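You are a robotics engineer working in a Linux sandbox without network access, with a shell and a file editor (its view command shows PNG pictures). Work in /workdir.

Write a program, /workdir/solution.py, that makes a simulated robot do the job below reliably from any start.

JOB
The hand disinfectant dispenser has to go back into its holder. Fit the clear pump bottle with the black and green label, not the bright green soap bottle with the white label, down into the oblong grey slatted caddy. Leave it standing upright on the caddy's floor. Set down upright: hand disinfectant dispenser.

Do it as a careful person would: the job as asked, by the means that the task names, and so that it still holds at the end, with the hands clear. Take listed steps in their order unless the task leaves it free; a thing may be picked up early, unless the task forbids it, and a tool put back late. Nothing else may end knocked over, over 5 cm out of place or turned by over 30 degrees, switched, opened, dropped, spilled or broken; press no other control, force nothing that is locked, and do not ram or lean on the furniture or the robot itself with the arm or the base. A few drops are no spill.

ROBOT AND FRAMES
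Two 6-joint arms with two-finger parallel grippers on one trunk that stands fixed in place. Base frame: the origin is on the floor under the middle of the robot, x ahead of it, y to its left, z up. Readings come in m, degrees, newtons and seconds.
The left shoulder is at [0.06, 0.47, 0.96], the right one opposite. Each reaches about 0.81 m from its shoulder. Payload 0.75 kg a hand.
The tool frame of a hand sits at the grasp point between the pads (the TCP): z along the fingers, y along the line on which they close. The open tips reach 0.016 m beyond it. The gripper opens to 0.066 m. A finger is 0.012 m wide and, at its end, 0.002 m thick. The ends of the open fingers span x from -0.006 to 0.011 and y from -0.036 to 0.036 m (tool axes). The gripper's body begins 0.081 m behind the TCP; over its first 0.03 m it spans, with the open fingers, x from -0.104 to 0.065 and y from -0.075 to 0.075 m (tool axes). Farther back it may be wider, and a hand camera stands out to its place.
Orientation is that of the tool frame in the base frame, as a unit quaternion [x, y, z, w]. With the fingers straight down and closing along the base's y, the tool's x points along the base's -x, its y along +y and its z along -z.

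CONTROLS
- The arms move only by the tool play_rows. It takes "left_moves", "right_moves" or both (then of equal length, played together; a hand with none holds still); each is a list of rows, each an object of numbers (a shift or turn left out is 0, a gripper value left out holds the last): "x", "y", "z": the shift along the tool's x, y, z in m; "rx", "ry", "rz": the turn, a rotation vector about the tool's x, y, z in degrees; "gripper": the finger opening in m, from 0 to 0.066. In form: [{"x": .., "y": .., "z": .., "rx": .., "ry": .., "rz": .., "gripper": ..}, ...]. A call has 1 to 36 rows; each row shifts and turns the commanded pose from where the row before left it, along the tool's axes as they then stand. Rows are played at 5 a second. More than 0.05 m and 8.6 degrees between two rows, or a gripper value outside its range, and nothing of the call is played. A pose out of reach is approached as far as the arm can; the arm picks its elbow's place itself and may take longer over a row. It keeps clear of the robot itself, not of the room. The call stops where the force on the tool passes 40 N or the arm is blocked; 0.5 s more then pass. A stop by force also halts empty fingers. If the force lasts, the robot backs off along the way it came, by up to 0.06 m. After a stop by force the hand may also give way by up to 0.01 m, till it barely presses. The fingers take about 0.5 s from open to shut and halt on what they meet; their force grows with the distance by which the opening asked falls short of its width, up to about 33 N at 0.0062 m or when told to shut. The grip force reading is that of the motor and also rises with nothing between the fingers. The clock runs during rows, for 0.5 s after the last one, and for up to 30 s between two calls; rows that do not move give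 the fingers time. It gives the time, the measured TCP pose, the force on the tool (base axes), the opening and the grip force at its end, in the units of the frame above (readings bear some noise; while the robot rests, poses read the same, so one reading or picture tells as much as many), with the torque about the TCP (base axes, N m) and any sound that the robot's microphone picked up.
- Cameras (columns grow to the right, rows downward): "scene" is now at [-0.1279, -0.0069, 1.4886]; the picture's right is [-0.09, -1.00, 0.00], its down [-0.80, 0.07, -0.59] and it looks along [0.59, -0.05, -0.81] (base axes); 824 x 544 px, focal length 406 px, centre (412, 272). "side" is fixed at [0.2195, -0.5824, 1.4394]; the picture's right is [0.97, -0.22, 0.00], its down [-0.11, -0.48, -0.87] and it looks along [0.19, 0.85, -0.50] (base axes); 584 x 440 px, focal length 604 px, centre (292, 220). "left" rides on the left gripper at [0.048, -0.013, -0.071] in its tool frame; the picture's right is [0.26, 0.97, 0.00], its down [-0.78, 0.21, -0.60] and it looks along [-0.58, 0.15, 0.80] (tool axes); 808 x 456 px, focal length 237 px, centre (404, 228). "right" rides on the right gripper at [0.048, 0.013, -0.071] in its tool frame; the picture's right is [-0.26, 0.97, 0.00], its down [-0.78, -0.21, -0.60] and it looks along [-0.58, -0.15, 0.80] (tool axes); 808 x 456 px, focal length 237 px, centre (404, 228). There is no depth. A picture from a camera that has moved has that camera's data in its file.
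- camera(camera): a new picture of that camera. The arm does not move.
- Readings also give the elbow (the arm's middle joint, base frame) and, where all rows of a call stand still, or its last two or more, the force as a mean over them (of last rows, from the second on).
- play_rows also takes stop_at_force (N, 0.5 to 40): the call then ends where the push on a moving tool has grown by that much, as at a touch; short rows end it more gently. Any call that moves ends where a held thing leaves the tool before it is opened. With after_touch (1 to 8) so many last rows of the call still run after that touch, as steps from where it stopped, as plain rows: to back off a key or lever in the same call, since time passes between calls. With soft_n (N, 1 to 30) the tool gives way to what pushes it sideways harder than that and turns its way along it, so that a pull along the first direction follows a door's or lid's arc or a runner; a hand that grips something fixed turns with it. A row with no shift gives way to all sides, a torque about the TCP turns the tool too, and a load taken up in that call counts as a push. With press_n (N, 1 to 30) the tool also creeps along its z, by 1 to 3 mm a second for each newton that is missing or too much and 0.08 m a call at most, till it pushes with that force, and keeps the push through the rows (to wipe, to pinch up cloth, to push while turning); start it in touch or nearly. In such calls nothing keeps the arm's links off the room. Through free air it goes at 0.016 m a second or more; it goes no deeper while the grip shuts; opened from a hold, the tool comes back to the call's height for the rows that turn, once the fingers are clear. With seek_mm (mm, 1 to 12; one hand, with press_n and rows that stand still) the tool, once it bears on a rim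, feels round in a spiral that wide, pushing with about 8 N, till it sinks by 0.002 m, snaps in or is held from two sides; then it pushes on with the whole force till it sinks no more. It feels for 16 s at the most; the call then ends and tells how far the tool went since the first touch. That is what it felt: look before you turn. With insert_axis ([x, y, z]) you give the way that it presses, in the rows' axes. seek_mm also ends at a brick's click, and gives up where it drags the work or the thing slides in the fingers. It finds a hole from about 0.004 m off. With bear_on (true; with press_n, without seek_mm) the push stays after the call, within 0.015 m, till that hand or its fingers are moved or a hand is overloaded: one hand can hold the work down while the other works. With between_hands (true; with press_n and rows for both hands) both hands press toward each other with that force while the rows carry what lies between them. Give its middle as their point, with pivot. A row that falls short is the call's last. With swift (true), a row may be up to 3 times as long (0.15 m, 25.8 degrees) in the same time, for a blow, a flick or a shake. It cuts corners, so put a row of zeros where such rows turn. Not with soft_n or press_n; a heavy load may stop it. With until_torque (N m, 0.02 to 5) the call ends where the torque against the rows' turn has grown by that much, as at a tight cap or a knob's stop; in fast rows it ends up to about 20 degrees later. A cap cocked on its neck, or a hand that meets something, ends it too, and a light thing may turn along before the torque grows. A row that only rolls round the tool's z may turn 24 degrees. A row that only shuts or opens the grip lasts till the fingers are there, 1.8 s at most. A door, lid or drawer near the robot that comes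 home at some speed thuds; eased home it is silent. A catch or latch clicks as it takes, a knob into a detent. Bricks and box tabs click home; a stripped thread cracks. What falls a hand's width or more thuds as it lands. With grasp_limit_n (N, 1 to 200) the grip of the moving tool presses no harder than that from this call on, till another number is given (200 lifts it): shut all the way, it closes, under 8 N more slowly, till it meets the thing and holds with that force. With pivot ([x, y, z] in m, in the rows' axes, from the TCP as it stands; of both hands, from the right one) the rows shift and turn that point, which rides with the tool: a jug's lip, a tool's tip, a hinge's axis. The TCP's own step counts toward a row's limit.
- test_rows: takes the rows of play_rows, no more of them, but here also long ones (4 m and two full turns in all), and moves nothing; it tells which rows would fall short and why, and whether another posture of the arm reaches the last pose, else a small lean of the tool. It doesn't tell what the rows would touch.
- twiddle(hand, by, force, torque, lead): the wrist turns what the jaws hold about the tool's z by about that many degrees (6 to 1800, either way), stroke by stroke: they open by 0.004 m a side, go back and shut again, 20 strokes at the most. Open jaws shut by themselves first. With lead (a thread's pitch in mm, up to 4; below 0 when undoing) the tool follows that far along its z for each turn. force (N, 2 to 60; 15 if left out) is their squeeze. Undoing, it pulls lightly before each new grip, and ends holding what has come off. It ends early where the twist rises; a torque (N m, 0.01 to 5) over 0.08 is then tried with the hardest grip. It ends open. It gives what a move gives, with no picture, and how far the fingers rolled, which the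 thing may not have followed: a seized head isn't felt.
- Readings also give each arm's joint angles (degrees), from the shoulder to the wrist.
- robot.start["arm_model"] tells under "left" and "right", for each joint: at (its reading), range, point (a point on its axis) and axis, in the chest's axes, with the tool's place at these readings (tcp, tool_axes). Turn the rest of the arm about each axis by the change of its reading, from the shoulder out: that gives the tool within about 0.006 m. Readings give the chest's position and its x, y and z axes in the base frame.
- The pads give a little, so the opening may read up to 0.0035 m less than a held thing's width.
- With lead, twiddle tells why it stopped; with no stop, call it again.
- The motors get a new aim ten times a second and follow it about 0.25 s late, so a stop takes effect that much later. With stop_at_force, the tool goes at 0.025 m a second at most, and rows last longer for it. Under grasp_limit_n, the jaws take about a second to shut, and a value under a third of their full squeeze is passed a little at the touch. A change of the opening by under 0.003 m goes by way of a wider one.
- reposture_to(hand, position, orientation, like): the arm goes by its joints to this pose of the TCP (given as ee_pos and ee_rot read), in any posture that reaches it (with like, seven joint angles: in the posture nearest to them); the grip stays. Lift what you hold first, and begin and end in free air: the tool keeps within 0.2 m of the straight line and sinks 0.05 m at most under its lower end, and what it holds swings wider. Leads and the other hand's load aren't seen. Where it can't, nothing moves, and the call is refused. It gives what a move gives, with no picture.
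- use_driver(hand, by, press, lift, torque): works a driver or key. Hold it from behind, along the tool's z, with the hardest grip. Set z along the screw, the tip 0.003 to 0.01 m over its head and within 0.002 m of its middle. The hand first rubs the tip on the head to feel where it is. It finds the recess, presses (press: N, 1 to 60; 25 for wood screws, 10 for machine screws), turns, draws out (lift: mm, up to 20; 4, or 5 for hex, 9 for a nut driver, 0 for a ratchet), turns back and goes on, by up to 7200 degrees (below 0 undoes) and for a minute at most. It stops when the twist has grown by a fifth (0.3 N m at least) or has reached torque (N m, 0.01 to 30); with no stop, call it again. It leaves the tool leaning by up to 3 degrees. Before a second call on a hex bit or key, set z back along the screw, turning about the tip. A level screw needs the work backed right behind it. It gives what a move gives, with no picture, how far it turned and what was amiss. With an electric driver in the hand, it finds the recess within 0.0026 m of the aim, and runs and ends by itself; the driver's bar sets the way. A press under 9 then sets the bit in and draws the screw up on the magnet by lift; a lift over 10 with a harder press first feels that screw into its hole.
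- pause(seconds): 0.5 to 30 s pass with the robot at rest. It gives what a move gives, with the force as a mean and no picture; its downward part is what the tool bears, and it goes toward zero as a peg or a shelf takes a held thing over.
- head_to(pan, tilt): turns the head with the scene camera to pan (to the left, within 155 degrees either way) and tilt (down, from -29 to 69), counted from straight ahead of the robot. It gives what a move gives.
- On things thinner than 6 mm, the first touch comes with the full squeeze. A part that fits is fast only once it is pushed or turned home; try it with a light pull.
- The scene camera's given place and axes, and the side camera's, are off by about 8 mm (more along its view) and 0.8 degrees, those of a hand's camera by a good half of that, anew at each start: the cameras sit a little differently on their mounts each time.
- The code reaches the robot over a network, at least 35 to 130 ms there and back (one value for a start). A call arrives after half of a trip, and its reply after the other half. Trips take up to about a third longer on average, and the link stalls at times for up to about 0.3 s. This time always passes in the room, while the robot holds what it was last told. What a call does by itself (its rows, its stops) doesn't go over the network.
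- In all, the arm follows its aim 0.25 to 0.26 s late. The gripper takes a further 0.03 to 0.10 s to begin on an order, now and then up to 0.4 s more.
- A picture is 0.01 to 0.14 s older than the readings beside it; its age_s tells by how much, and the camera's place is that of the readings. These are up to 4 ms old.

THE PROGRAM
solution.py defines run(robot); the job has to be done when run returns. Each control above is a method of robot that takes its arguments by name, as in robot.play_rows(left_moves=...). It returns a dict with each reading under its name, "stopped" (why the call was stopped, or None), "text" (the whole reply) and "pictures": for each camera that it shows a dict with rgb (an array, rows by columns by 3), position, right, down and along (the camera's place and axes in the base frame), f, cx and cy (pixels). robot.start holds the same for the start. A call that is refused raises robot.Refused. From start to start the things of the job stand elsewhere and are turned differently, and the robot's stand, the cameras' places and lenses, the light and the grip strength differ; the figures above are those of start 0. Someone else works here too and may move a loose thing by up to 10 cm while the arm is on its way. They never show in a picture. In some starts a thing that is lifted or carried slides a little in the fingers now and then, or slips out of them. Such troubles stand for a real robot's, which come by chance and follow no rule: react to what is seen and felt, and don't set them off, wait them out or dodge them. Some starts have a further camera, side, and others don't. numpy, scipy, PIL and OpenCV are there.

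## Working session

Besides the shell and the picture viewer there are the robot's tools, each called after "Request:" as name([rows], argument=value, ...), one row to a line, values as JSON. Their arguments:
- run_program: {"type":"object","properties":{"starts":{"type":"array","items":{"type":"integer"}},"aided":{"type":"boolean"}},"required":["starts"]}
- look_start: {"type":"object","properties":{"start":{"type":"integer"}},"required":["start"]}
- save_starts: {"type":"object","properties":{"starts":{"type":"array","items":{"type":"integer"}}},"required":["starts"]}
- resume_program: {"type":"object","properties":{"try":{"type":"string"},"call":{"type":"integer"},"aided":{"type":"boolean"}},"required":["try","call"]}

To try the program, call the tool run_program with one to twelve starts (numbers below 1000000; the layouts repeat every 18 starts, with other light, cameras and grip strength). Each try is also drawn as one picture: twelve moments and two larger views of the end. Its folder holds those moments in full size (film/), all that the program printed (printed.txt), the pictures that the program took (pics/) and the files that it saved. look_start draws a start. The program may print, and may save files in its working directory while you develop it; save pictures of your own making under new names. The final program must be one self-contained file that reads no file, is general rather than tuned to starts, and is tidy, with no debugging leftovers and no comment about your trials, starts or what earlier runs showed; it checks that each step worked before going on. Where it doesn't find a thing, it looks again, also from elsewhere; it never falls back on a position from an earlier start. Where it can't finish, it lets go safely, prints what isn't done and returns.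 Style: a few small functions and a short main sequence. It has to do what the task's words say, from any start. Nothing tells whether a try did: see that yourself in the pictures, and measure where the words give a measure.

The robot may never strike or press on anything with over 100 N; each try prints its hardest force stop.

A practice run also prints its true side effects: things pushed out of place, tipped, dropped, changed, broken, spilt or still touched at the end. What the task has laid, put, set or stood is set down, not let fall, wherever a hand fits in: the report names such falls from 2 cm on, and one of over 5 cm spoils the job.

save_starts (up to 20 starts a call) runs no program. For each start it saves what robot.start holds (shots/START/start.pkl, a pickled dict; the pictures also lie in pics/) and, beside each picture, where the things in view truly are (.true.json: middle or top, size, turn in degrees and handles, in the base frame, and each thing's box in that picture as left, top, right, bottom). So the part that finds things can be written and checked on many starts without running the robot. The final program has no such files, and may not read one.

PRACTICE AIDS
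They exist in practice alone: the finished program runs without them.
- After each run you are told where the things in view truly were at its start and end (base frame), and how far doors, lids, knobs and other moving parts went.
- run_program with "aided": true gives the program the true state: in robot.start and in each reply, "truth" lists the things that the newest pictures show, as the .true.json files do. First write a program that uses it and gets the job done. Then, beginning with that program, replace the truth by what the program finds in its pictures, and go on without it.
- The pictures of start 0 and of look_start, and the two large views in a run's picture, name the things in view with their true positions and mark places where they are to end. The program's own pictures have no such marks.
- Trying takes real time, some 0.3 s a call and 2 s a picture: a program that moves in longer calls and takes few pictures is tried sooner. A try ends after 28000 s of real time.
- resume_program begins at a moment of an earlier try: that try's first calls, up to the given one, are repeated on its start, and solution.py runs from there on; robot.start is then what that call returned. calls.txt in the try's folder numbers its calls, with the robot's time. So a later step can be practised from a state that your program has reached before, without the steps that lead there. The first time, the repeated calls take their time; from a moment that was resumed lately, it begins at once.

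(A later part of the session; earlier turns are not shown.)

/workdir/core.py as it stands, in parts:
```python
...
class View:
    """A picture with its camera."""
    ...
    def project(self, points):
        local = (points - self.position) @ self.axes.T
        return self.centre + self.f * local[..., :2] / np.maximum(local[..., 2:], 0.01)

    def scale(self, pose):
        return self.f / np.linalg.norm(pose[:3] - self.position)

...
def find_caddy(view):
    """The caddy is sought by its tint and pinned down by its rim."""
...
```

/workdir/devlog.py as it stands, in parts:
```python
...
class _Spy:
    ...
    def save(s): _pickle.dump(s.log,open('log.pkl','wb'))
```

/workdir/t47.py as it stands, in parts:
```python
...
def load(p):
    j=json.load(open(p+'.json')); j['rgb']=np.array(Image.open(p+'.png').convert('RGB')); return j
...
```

Request:
run_program(starts=[284,285,286,287,288,289,290,291,292,293,294,295])

```text
start 284: the program ran to its end; ended at 52 s after 44 calls; force stops 0; side effects: none; picture: runs/067_start284/film.png
truly, at the start (base frame, m): hand disinfectant bottle middle [0.307, 0.243, 0.974], turned 4.0 degrees; sink caddy top [0.46, -0.08, 0.907], turned -90.0 degrees; disinfectant pump middle [0.3, 0.237, 1.065], slid to -0.0 (shut 0.0, open 0.009); sink caddy middle [0.46, -0.08, 0.926], turned -90.0 degrees; drip tray middle [0.46, -0.08, 0.908], turned -90.0 degrees; steel wool tuft middle [0.458, -0.144, 0.915], turned -90.0 degrees; dish brush middle [0.54, 0.42, 0.92], turned -90.0 degrees; store cupboard drawer middle [0.55, -0.092, 0.777], slid to 0.0 (shut 0.0, open 0.595); dish cloth middle [0.711, 0.119, 0.914], its own corners [[0.672, 0.15, 0.901], [0.628, 0.075, 0.902], [0.794, 0.048,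 0.901], [0.803, 0.218, 0.904]], 29% lying open
truly, at the end (base frame, m): hand disinfectant bottle middle [0.461, -0.06, 0.981], turned -78.0 degrees; sink caddy top [0.46, -0.08, 0.907], turned -90.0 degrees; sink plug middle [0.36, -0.6, 0.913], turned -90.0 degrees; dish brush middle [0.54, 0.42, 0.92], turned -90.0 degrees; mug middle [0.61, 0.63, 0.947], turned -120.0 degrees; teaspoon middle [0.57, 0.79, 0.907], turned -80.0 degrees
truly, parts that move: disinfectant pump slides from 0 (shut) to 9 (open) mm: -0 at the start, -0 to -0 on the way, -0 at the end; store cupboard drawer slides from 0 (shut) to 595 (open) mm: 0 at the start, 0 to 0 on the way, 0 at the end; pan cupboard drawer slides from 0 (shut) to 595 (open) mm: 0 at the start, 0 to 0 on the way, 0 at the end
The dispenser stands in the caddy.

start 285: the program ran to its end; ended at 51 s after 43 calls; force stops 0; side effects: none; picture: runs/067_start285/film.png
truly, at the start (base frame, m): hand disinfectant bottle middle [0.545, 0.256, 0.974], turned -145.0 degrees; sink caddy top [0.46, -0.03, 0.907], turned -90.0 degrees; steel wool tuft middle [0.458, -0.094, 0.915], turned -90.0 degrees; sink caddy middle [0.46, -0.03, 0.926], turned -90.0 degrees; drip tray middle [0.46, -0.03, 0.908], turned -90.0 degrees; store cupboard drawer middle [0.55, -0.042, 0.777], slid to 0.0 (shut 0.0, open 0.595); disinfectant pump middle [0.548, 0.264, 1.065], slid to -0.0 (shut 0.0, open 0.009); teaspoon middle [0.57, 0.84, 0.907], turned -80.0 degrees; mug middle [0.61, 0.68, 0.947], turned -120.0 degrees
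truly, at the end (base frame, m): hand disinfectant bottle middle [0.459, -0.019, 0.981], turned 90.0 degrees; sink caddy top [0.46, -0.03, 0.907], turned -90.0 degrees; sink plug middle [0.36, -0.55, 0.913], turned -90.0 degrees; dish brush middle [0.54, 0.47, 0.92], turned -90.0 degrees; mug middle [0.61, 0.68, 0.947], turned -120.0 degrees; sink plug middle [0.36, -0.85, 0.913], turned -90.0 degrees
truly, parts that move: store cupboard drawer slides from 0 (shut) to 595 (open) mm: 0 at the start, 0 to 0 on the way, 0 at the end; disinfectant pump slides from 0 (shut) to 9 (open) mm: -0 at the start, -0 to -0 on the way, -0 at the end; pan cupboard drawer slides from 0 (shut) to 595 (open) mm: 0 at the start, 0 to 0 on the way, 0 at the end; soap dispenser pump slides from 0 (shut) to 13 (open) mm: -0 at the start, -0 to -0 on the way, -0 at the end; washing-up liquid flip lid turns from 0 (shut) to 150 (open) degrees: -0 at the start, -0 to -0 on the way, -0 at the end
The dispenser stands in the caddy.

start 286: the program ran to its end; ended at 50 s after 41 calls; force stops 0; side effects: none; picture: runs/067_start286/film.png
truly, at the start (base frame, m): hand disinfectant bottle middle [0.547, 0.123, 0.974], turned -25.0 degrees; sink caddy top [0.51, -0.08, 0.907], turned -90.0 degrees; sink caddy middle [0.51, -0.08, 0.926], turned -90.0 degrees; steel wool tuft middle [0.508, -0.144, 0.915], turned -90.0 degrees; drip tray middle [0.51, -0.08, 0.908], turned -90.0 degrees; disinfectant pump middle [0.538, 0.121, 1.065], slid to -0.0 (shut 0.0, open 0.009); teaspoon middle [0.62, 0.79, 0.907], turned -80.0 degrees; mug middle [0.66, 0.63, 0.947], turned -120.0 degrees
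truly, at the end (base frame, m): hand disinfectant bottle middle [0.51, -0.06, 0.981], turned -72.0 degrees; sink caddy top [0.51, -0.08, 0.907], turned -90.0 degrees; sink plug middle [0.41, -0.6, 0.913], turned -90.0 degrees; dish brush middle [0.59, 0.42, 0.92], turned -90.0 degrees; mug middle [0.66, 0.63, 0.947], turned -120.0 degrees
truly, parts that move: disinfectant pump slides from 0 (shut) to 9 (open) mm: -0 at the start, -0 to -0 on the way, -0 at the end; store cupboard drawer slides from 0 (shut) to 595 (open) mm: 0 at the start, 0 to 0 on the way, 0 at the end; pan cupboard drawer slides from 0 (shut) to 595 (open) mm: 0 at the start, 0 to 0 on the way, 0 at the end; washing-up liquid flip lid turns from 0 (shut) to 150 (open) degrees: -0 at the start, -0 to -0 on the way, -0 at the end
The dispenser stands in the caddy.

start 287: the program ran to its end; ended at 95 s after 73 calls; force stops 0; side effects: none; picture: runs/067_start287/film.png
truly, at the start (base frame, m): hand disinfectant bottle middle [0.405, 0.198, 0.974], turned -86.0 degrees; sink caddy top [0.46, -0.18, 0.907], turned -90.0 degrees; disinfectant pump middle [0.4, 0.205, 1.065], slid to -0.0 (shut 0.0, open 0.009); sink caddy middle [0.46, -0.18, 0.926], turned -90.0 degrees; drip tray middle [0.46, -0.18, 0.908], turned -90.0 degrees; steel wool tuft middle [0.458, -0.245, 0.915], turned -90.0 degrees; dish brush middle [0.54, 0.32, 0.92], turned -90.0 degrees; store cupboard drawer middle [0.55, -0.192, 0.777], slid to 0.0 (shut 0.0, open 0.595)
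truly, at the end (base frame, m): hand disinfectant bottle middle [0.476, -0.176, 0.981], turned -89.0 degrees; sink caddy top [0.462, -0.18, 0.907], turned -90.0 degrees; sink plug middle [0.36, -0.7, 0.913], turned -90.0 degrees; mug middle [0.61, 0.53, 0.947], turned -120.0 degrees; teaspoon middle [0.57, 0.69, 0.907], turned -80.0 degrees; rubber glove middle [0.657, -0.465, 0.924]; disinfectant pump middle [0.471, -0.169, 1.072], slid to -0.0 (shut 0.0, open 0.009); dish brush middle [0.54, 0.32, 0.92], turned -90.0 degrees; steel wool tuft middle [0.461, -0.244, 0.915], turned -90.0 degrees
truly, parts that move: disinfectant pump slides from 0 (shut) to 9 (open) mm: -0 at the start, -0 to -0 on the way, -0 at the end; store cupboard drawer slides from 0 (shut) to 595 (open) mm: 0 at the start, 0 to 0 on the way, 0 at the end; pan cupboard drawer slides from 0 (shut) to 595 (open) mm: 0 at the start, 0 to 0 on the way, 0 at the end
The dispenser stands in the caddy.

start 288: the program ran to its end; ended at 51 s after 42 calls; force stops 0; side effects: none; picture: runs/067_start288/film.png
truly, at the start (base frame, m): hand disinfectant bottle middle [0.415, 0.161, 0.974], turned 74.0 degrees; sink caddy top [0.51, -0.03, 0.907], turned -90.0 degrees; disinfectant pump middle [0.418, 0.153, 1.065], slid to -0.0 (shut 0.0, open 0.009); steel wool tuft middle [0.508, -0.095, 0.915], turned -90.0 degrees; sink caddy middle [0.51, -0.03, 0.926], turned -90.0 degrees; drip tray middle [0.51, -0.03, 0.908], turned -90.0 degrees; dish brush middle [0.59, 0.47, 0.92], turned -90.0 degrees
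truly, at the end (base frame, m): hand disinfectant bottle middle [0.51, -0.005, 0.981], turned 94.0 degrees; sink caddy top [0.51, -0.03, 0.907], turned -90.0 degrees; sink plug middle [0.41, -0.55, 0.913], turned -90.0 degrees; dish brush middle [0.59, 0.47, 0.92], turned -90.0 degrees; sink plug middle [0.41, -0.85, 0.913], turned -90.0 degrees; mug middle [0.66, 0.68, 0.947], turned -120.0 degrees
truly, parts that move: disinfectant pump slides from 0 (shut) to 9 (open) mm: -0 at the start, -0 to -0 on the way, -0 at the end; store cupboard drawer slides from 0 (shut) to 595 (open) mm: 0 at the start, 0 to 0 on the way, 0 at the end; pan cupboard drawer slides from 0 (shut) to 595 (open) mm: 0 at the start, 0 to 0 on the way, 0 at the end
The dispenser stands in the caddy.

start 289: the program ran to its end; ended at 52 s after 43 calls; force stops 0; side effects: none; picture: runs/067_start289/film.png
truly, at the start (base frame, m): hand disinfectant bottle middle [0.374, -0.002, 0.974], turned 25.0 degrees; sink caddy top [0.51, -0.13, 0.907], turned -90.0 degrees; disinfectant pump middle [0.37, -0.01, 1.065], slid to -0.0 (shut 0.0, open 0.009); steel wool tuft middle [0.508, -0.195, 0.915], turned -90.0 degrees; sink caddy middle [0.51, -0.13, 0.926], turned -90.0 degrees; drip tray middle [0.51, -0.13, 0.908], turned -90.0 degrees; dish brush middle [0.59, 0.37, 0.92], turned -90.0 degrees; store cupboard drawer middle [0.6, -0.142, 0.777], slid to 0.0 (shut 0.0, open 0.595)
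truly, at the end (base frame, m): hand disinfectant bottle middle [0.511, -0.12, 0.981], turned 89.0 degrees; sink caddy top [0.51, -0.13, 0.907], turned -90.0 degrees; sink plug middle [0.41, -0.65, 0.913], turned -90.0 degrees; mug middle [0.66, 0.58, 0.947], turned -120.0 degrees; dish brush middle [0.59, 0.37, 0.92], turned -90.0 degrees; teaspoon middle [0.62, 0.74, 0.907], turned -80.0 degrees
truly, parts that move: disinfectant pump slides from 0 (shut) to 9 (open) mm: -0 at the start, -0 to -0 on the way, -0 at the end; store cupboard drawer slides from 0 (shut) to 595 (open) mm: 0 at the start, 0 to 0 on the way, 0 at the end
The dispenser stands in the caddy.

start 290: the program ran to its end; ended at 50 s after 43 calls; force stops 0; side effects: none; picture: runs/067_start290/film.png
truly, at the start (base frame, m): hand disinfectant bottle middle [0.451, 0.117, 0.974], turned 38.0 degrees; sink caddy top [0.46, -0.08, 0.907], turned -90.0 degrees; steel wool tuft middle [0.458, -0.145, 0.915], turned -90.0 degrees; sink caddy middle [0.46, -0.08, 0.926], turned -90.0 degrees; drip tray middle [0.46, -0.08, 0.908], turned -90.0 degrees; disinfectant pump middle [0.449, 0.109, 1.065], slid to -0.0 (shut 0.0, open 0.009); teaspoon middle [0.57, 0.79, 0.907], turned -80.0 degrees; mug middle [0.61, 0.63, 0.947], turned -120.0 degrees; measuring jug middle [0.615, 1.0, 0.972], turned -70.0 degrees; tumbler middle [0.71, 0.82, 0.946], turned -90.0 degrees; store cupboard drawer middle [0.55, -0.092, 0.777], slid to 0.0 (shut 0.0, open 0.595); dish brush middle [0.54, 0.42, 0.92], turned -90.0 degrees; pan cupboard drawer middle [0.55, 0.516, 0.777], slid to 0.0 (shut 0.0, open 0.595)
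truly, at the end (base frame, m): hand disinfectant bottle middle [0.469, -0.077, 0.981], turned 89.0 degrees; sink caddy top [0.46, -0.08, 0.907], turned -90.0 degrees; sink plug middle [0.36, -0.6, 0.913], turned -90.0 degrees; dish brush middle [0.54, 0.42, 0.92], turned -90.0 degrees; mug middle [0.61, 0.63, 0.947], turned -120.0 degrees; teaspoon middle [0.57, 0.79, 0.907], turned -80.0 degrees
truly, parts that move: disinfectant pump slides from 0 (shut) to 9 (open) mm: -0 at the start, -0 to -0 on the way, -0 at the end; store cupboard drawer slides from 0 (shut) to 595 (open) mm: 0 at the start, 0 to 0 on the way, 0 at the end; pan cupboard drawer slides from 0 (shut) to 595 (open) mm: 0 at the start, 0 to 0 on the way, 0 at the end
The dispenser stands in the caddy.

start 291: the program ran to its end; ended at 50 s after 39 calls; force stops 0; side effects: none; picture: runs/067_start291/film.png
truly, at the start (base frame, m): hand disinfectant bottle middle [0.537, 0.083, 0.974], turned 44.0 degrees; sink caddy top [0.51, -0.13, 0.907], turned -90.0 degrees; steel wool tuft middle [0.508, -0.194, 0.915], turned -90.0 degrees; sink caddy middle [0.51, -0.13, 0.926], turned -90.0 degrees; drip tray middle [0.51, -0.13, 0.908], turned -90.0 degrees; disinfectant pump middle [0.535, 0.074, 1.065], slid to -0.0 (shut 0.0, open 0.009); teaspoon middle [0.62, 0.74, 0.907], turned -80.0 degrees; mug middle [0.66, 0.58, 0.947], turned -120.0 degrees; measuring jug middle [0.665, 0.95, 0.972], turned -70.0 degrees; store cupboard drawer middle [0.6, -0.142, 0.777], slid to 0.0 (shut 0.0, open 0.595)
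truly, at the end (base frame, m): hand disinfectant bottle middle [0.522, -0.126, 0.981], turned 93.0 degrees; sink caddy top [0.51, -0.13, 0.907], turned -90.0 degrees; sink plug middle [0.41, -0.65, 0.913], turned -90.0 degrees; mug middle [0.66, 0.58, 0.947], turned -120.0 degrees; dish brush middle [0.59, 0.37, 0.92], turned -90.0 degrees; teaspoon middle [0.62, 0.74, 0.907], turned -80.0 degrees
truly, parts that move: disinfectant pump slides from 0 (shut) to 9 (open) mm: -0 at the start, -0 to -0 on the way, -0 at the end; store cupboard drawer slides from 0 (shut) to 595 (open) mm: 0 at the start, 0 to 0 on the way, 0 at the end; pan cupboard drawer slides from 0 (shut) to 595 (open) mm: 0 at the start, 0 to 0 on the way, 0 at the end
The dispenser stands in the caddy.

start 292: the program ran to its end; ended at 53 s after 42 calls; force stops 0; side effects: none; picture: runs/067_start292/film.png
truly, at the start (base frame, m): hand disinfectant bottle middle [0.37, 0.233, 0.974], turned -15.0 degrees; sink caddy top [0.46, -0.03, 0.907], turned -90.0 degrees; disinfectant pump middle [0.362, 0.23, 1.065], slid to -0.0 (shut 0.0, open 0.009); sink caddy middle [0.46, -0.03, 0.926], turned -90.0 degrees; steel wool tuft middle [0.458, -0.095, 0.915], turned -90.0 degrees; drip tray middle [0.46, -0.03, 0.908], turned -90.0 degrees; dish brush middle [0.54, 0.47, 0.92], turned -90.0 degrees; store cupboard drawer middle [0.55, -0.042, 0.777], slid to 0.0 (shut 0.0, open 0.595)
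truly, at the end (base frame, m): hand disinfectant bottle middle [0.458, -0.029, 0.981], turned -89.0 degrees; sink caddy top [0.46, -0.03, 0.907], turned -90.0 degrees; sink plug middle [0.36, -0.55, 0.913], turned -90.0 degrees; dish brush middle [0.54, 0.47, 0.92], turned -90.0 degrees; mug middle [0.61, 0.68, 0.947], turned -120.0 degrees; sink plug middle [0.36, -0.85, 0.913], turned -90.0 degrees
truly, parts that move: disinfectant pump slides from 0 (shut) to 9 (open) mm: -0 at the start, -0 to -0 on the way, -0 at the end; store cupboard drawer slides from 0 (shut) to 595 (open) mm: 0 at the start, 0 to 0 on the way, 0 at the end; pan cupboard drawer slides from 0 (shut) to 595 (open) mm: 0 at the start, 0 to 0 on the way, 0 at the end
The dispenser stands in the caddy.

start 293: the program ran to its end; ended at 88 s after 71 calls; force stops 0; side effects: none; picture: runs/067_start293/film.png
truly, at the start (base frame, m): hand disinfectant bottle middle [0.321, 0.233, 0.974], turned -4.0 degrees; sink caddy top [0.46, -0.08, 0.907], turned -90.0 degrees; disinfectant pump middle [0.314, 0.229, 1.065], slid to -0.0 (shut 0.0, open 0.009); sink caddy middle [0.46, -0.08, 0.926], turned -90.0 degrees; steel wool tuft middle [0.458, -0.144, 0.915], turned -90.0 degrees; drip tray middle [0.46, -0.08, 0.908], turned -90.0 degrees; dish brush middle [0.54, 0.42, 0.92], turned -90.0 degrees; store cupboard drawer middle [0.55, -0.092, 0.777], slid to 0.0 (shut 0.0, open 0.595); dish cloth middle [0.711, 0.119, 0.914], its own corners [[0.672, 0.15, 0.901], [0.628, 0.075, 0.902], [0.794, 0.048, 0.901], [0.803, 0.218, 0.904]], 29% lying open
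truly, at the end (base frame, m): hand disinfectant bottle middle [0.463, -0.058, 0.981], turned -83.0 degrees; sink caddy top [0.46, -0.08, 0.907], turned -90.0 degrees; sink plug middle [0.36, -0.6, 0.913], turned -90.0 degrees; dish brush middle [0.54, 0.42, 0.92], turned -90.0 degrees; mug middle [0.61, 0.63, 0.947], turned -120.0 degrees; teaspoon middle [0.57, 0.79, 0.907], turned -80.0 degrees
truly, parts that move: disinfectant pump slides from 0 (shut) to 9 (open) mm: -0 at the start, -0 to -0 on the way, -0 at the end; store cupboard drawer slides from 0 (shut) to 595 (open) mm: 0 at the start, 0 to 0 on the way, 0 at the end; pan cupboard drawer slides from 0 (shut) to 595 (open) mm: 0 at the start, 0 to 0 on the way, 0 at the end
Trouble: the bottle slid in the fingers
The dispenser stands in the caddy.

start 294: the program ran to its end; ended at 54 s after 43 calls; force stops 0; side effects: none; picture: runs/067_start294/film.png
truly, at the start (base frame, m): hand disinfectant bottle middle [0.29, 0.157, 0.974], turned -70.0 degrees; sink caddy top [0.46, -0.08, 0.907], turned -90.0 degrees; disinfectant pump middle [0.283, 0.162, 1.065], slid to -0.0 (shut 0.0, open 0.009); steel wool tuft middle [0.458, -0.144, 0.915], turned -90.0 degrees; sink caddy middle [0.46, -0.08, 0.926], turned -90.0 degrees; drip tray middle [0.46, -0.08, 0.908], turned -90.0 degrees; dish brush middle [0.54, 0.42, 0.92], turned -90.0 degrees; store cupboard drawer middle [0.55, -0.092, 0.777], slid to 0.0 (shut 0.0, open 0.595)
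truly, at the end (base frame, m): hand disinfectant bottle middle [0.459, -0.055, 0.981], turned -88.0 degrees; sink caddy top [0.46, -0.08, 0.907], turned -90.0 degrees; sink plug middle [0.36, -0.6, 0.913], turned -90.0 degrees; dish brush middle [0.54, 0.42, 0.92], turned -90.0 degrees; mug middle [0.61, 0.63, 0.947], turned -120.0 degrees; teaspoon middle [0.57, 0.79, 0.907], turned -80.0 degrees
truly, parts that move: disinfectant pump slides from 0 (shut) to 9 (open) mm: -0 at the start, -0 to -0 on the way, -0 at the end; store cupboard drawer slides from 0 (shut) to 595 (open) mm: 0 at the start, 0 to 0 on the way, 0 at the end
The dispenser stands in the caddy.

start 295: the program ran to its end; ended at 53 s after 43 calls; force stops 0; side effects: none; picture: runs/067_start295/film.png
truly, at the start (base frame, m): hand disinfectant bottle middle [0.508, 0.291, 0.974], turned 30.0 degrees; sink caddy top [0.51, -0.03, 0.907], turned -90.0 degrees; steel wool tuft middle [0.508, -0.095, 0.915], turned -90.0 degrees; sink caddy middle [0.51, -0.03, 0.926], turned -90.0 degrees; drip tray middle [0.51, -0.03, 0.908], turned -90.0 degrees; disinfectant pump middle [0.504, 0.283, 1.065], slid to -0.0 (shut 0.0, open 0.009); teaspoon middle [0.62, 0.84, 0.907], turned -80.0 degrees
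truly, at the end (base frame, m): hand disinfectant bottle middle [0.512, -0.012, 0.981], turned -80.0 degrees; sink caddy top [0.51, -0.03, 0.907], turned -90.0 degrees; sink plug middle [0.41, -0.55, 0.913], turned -90.0 degrees; dish brush middle [0.59, 0.47, 0.92], turned -90.0 degrees; sink plug middle [0.41, -0.85, 0.913], turned -90.0 degrees; mug middle [0.66, 0.68, 0.947], turned -120.0 degrees
truly, parts that move: disinfectant pump slides from 0 (shut) to 9 (open) mm: -0 at the start, -0 to -0 on the way, -0 at the end; store cupboard drawer slides from 0 (shut) to 595 (open) mm: 0 at the start, 0 to 0 on the way, 0 at the end; pan cupboard drawer slides from 0 (shut) to 595 (open) mm: 0 at the start, 0 to 0 on the way, 0 at the end
The dispenser stands in the caddy.
```

```bash
cd /workdir && cat > t51.py <<'E'
import glob,numpy as np,cv2,core as C
from PIL import Image
from t47 import load
tiles=[]
for d in sorted(glob.glob('runs/06[67]_*')):
    p=sorted(glob.glob(d+'/pics/*_scene.png'))[-1][:-4]; pic=load(p); v=C.View(pic); c=C.find_caddy(v)
    u=v.project(c[:3]+[0,0,.06]).astype(int); r=int(.135*v.scale(c))
    im=cv2.resize(pic['rgb'][u[1]-r:u[1]+r,u[0]-r:u[0]+r],(213,213),interpolation=cv2.INTER_CUBIC)
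    cv2.putText(im,d[-3:],(3,205),0,.55,(255,255,0),1); tiles.append(im)
while len(tiles)%6: tiles.append(tiles[0]*0)
Image.fromarray(np.vstack([np.hstack(tiles[i:i+6]) for i in range(0,len(tiles),6)])).save('pics/ends.png')
E
python t51.py; cmp core.py solution.py && echo same
```

```text
same
```

View /workdir/pics/ends.png

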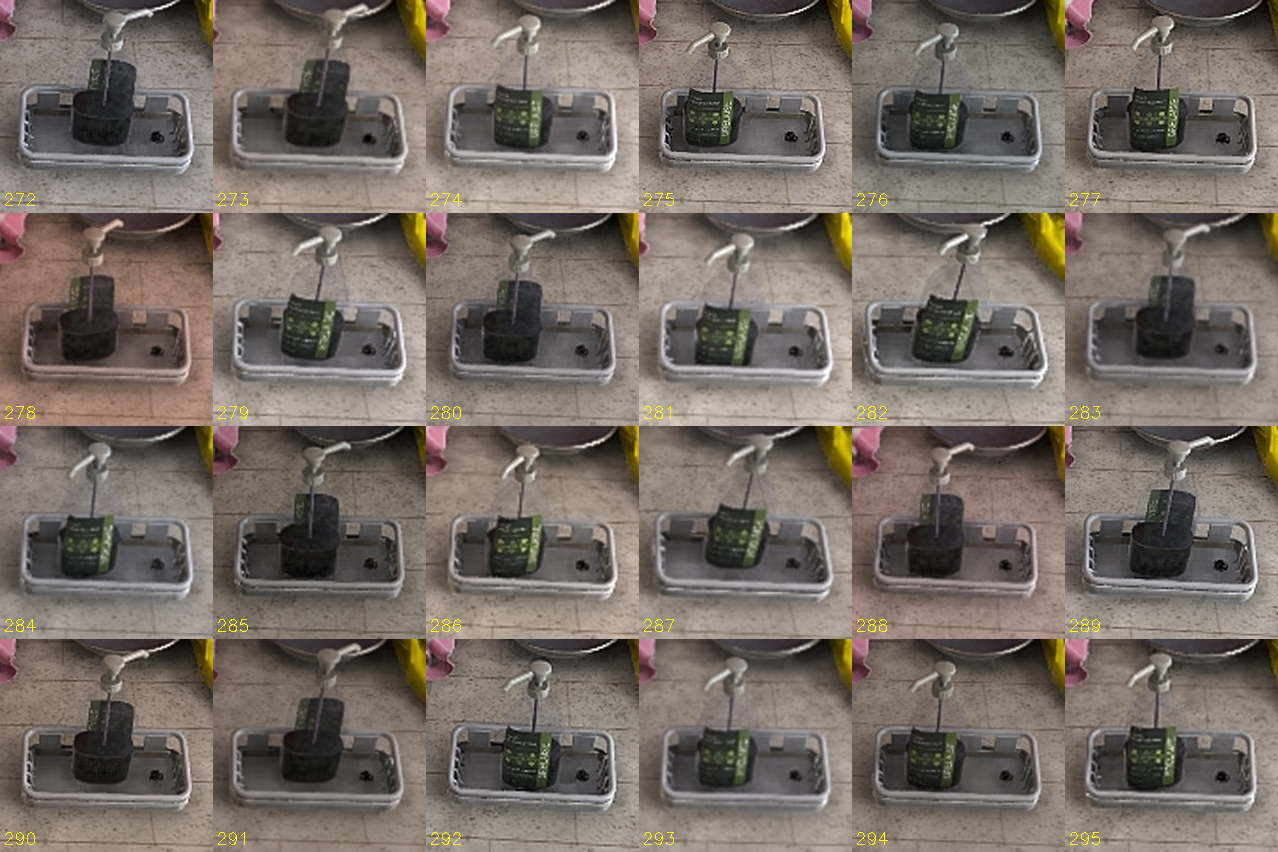

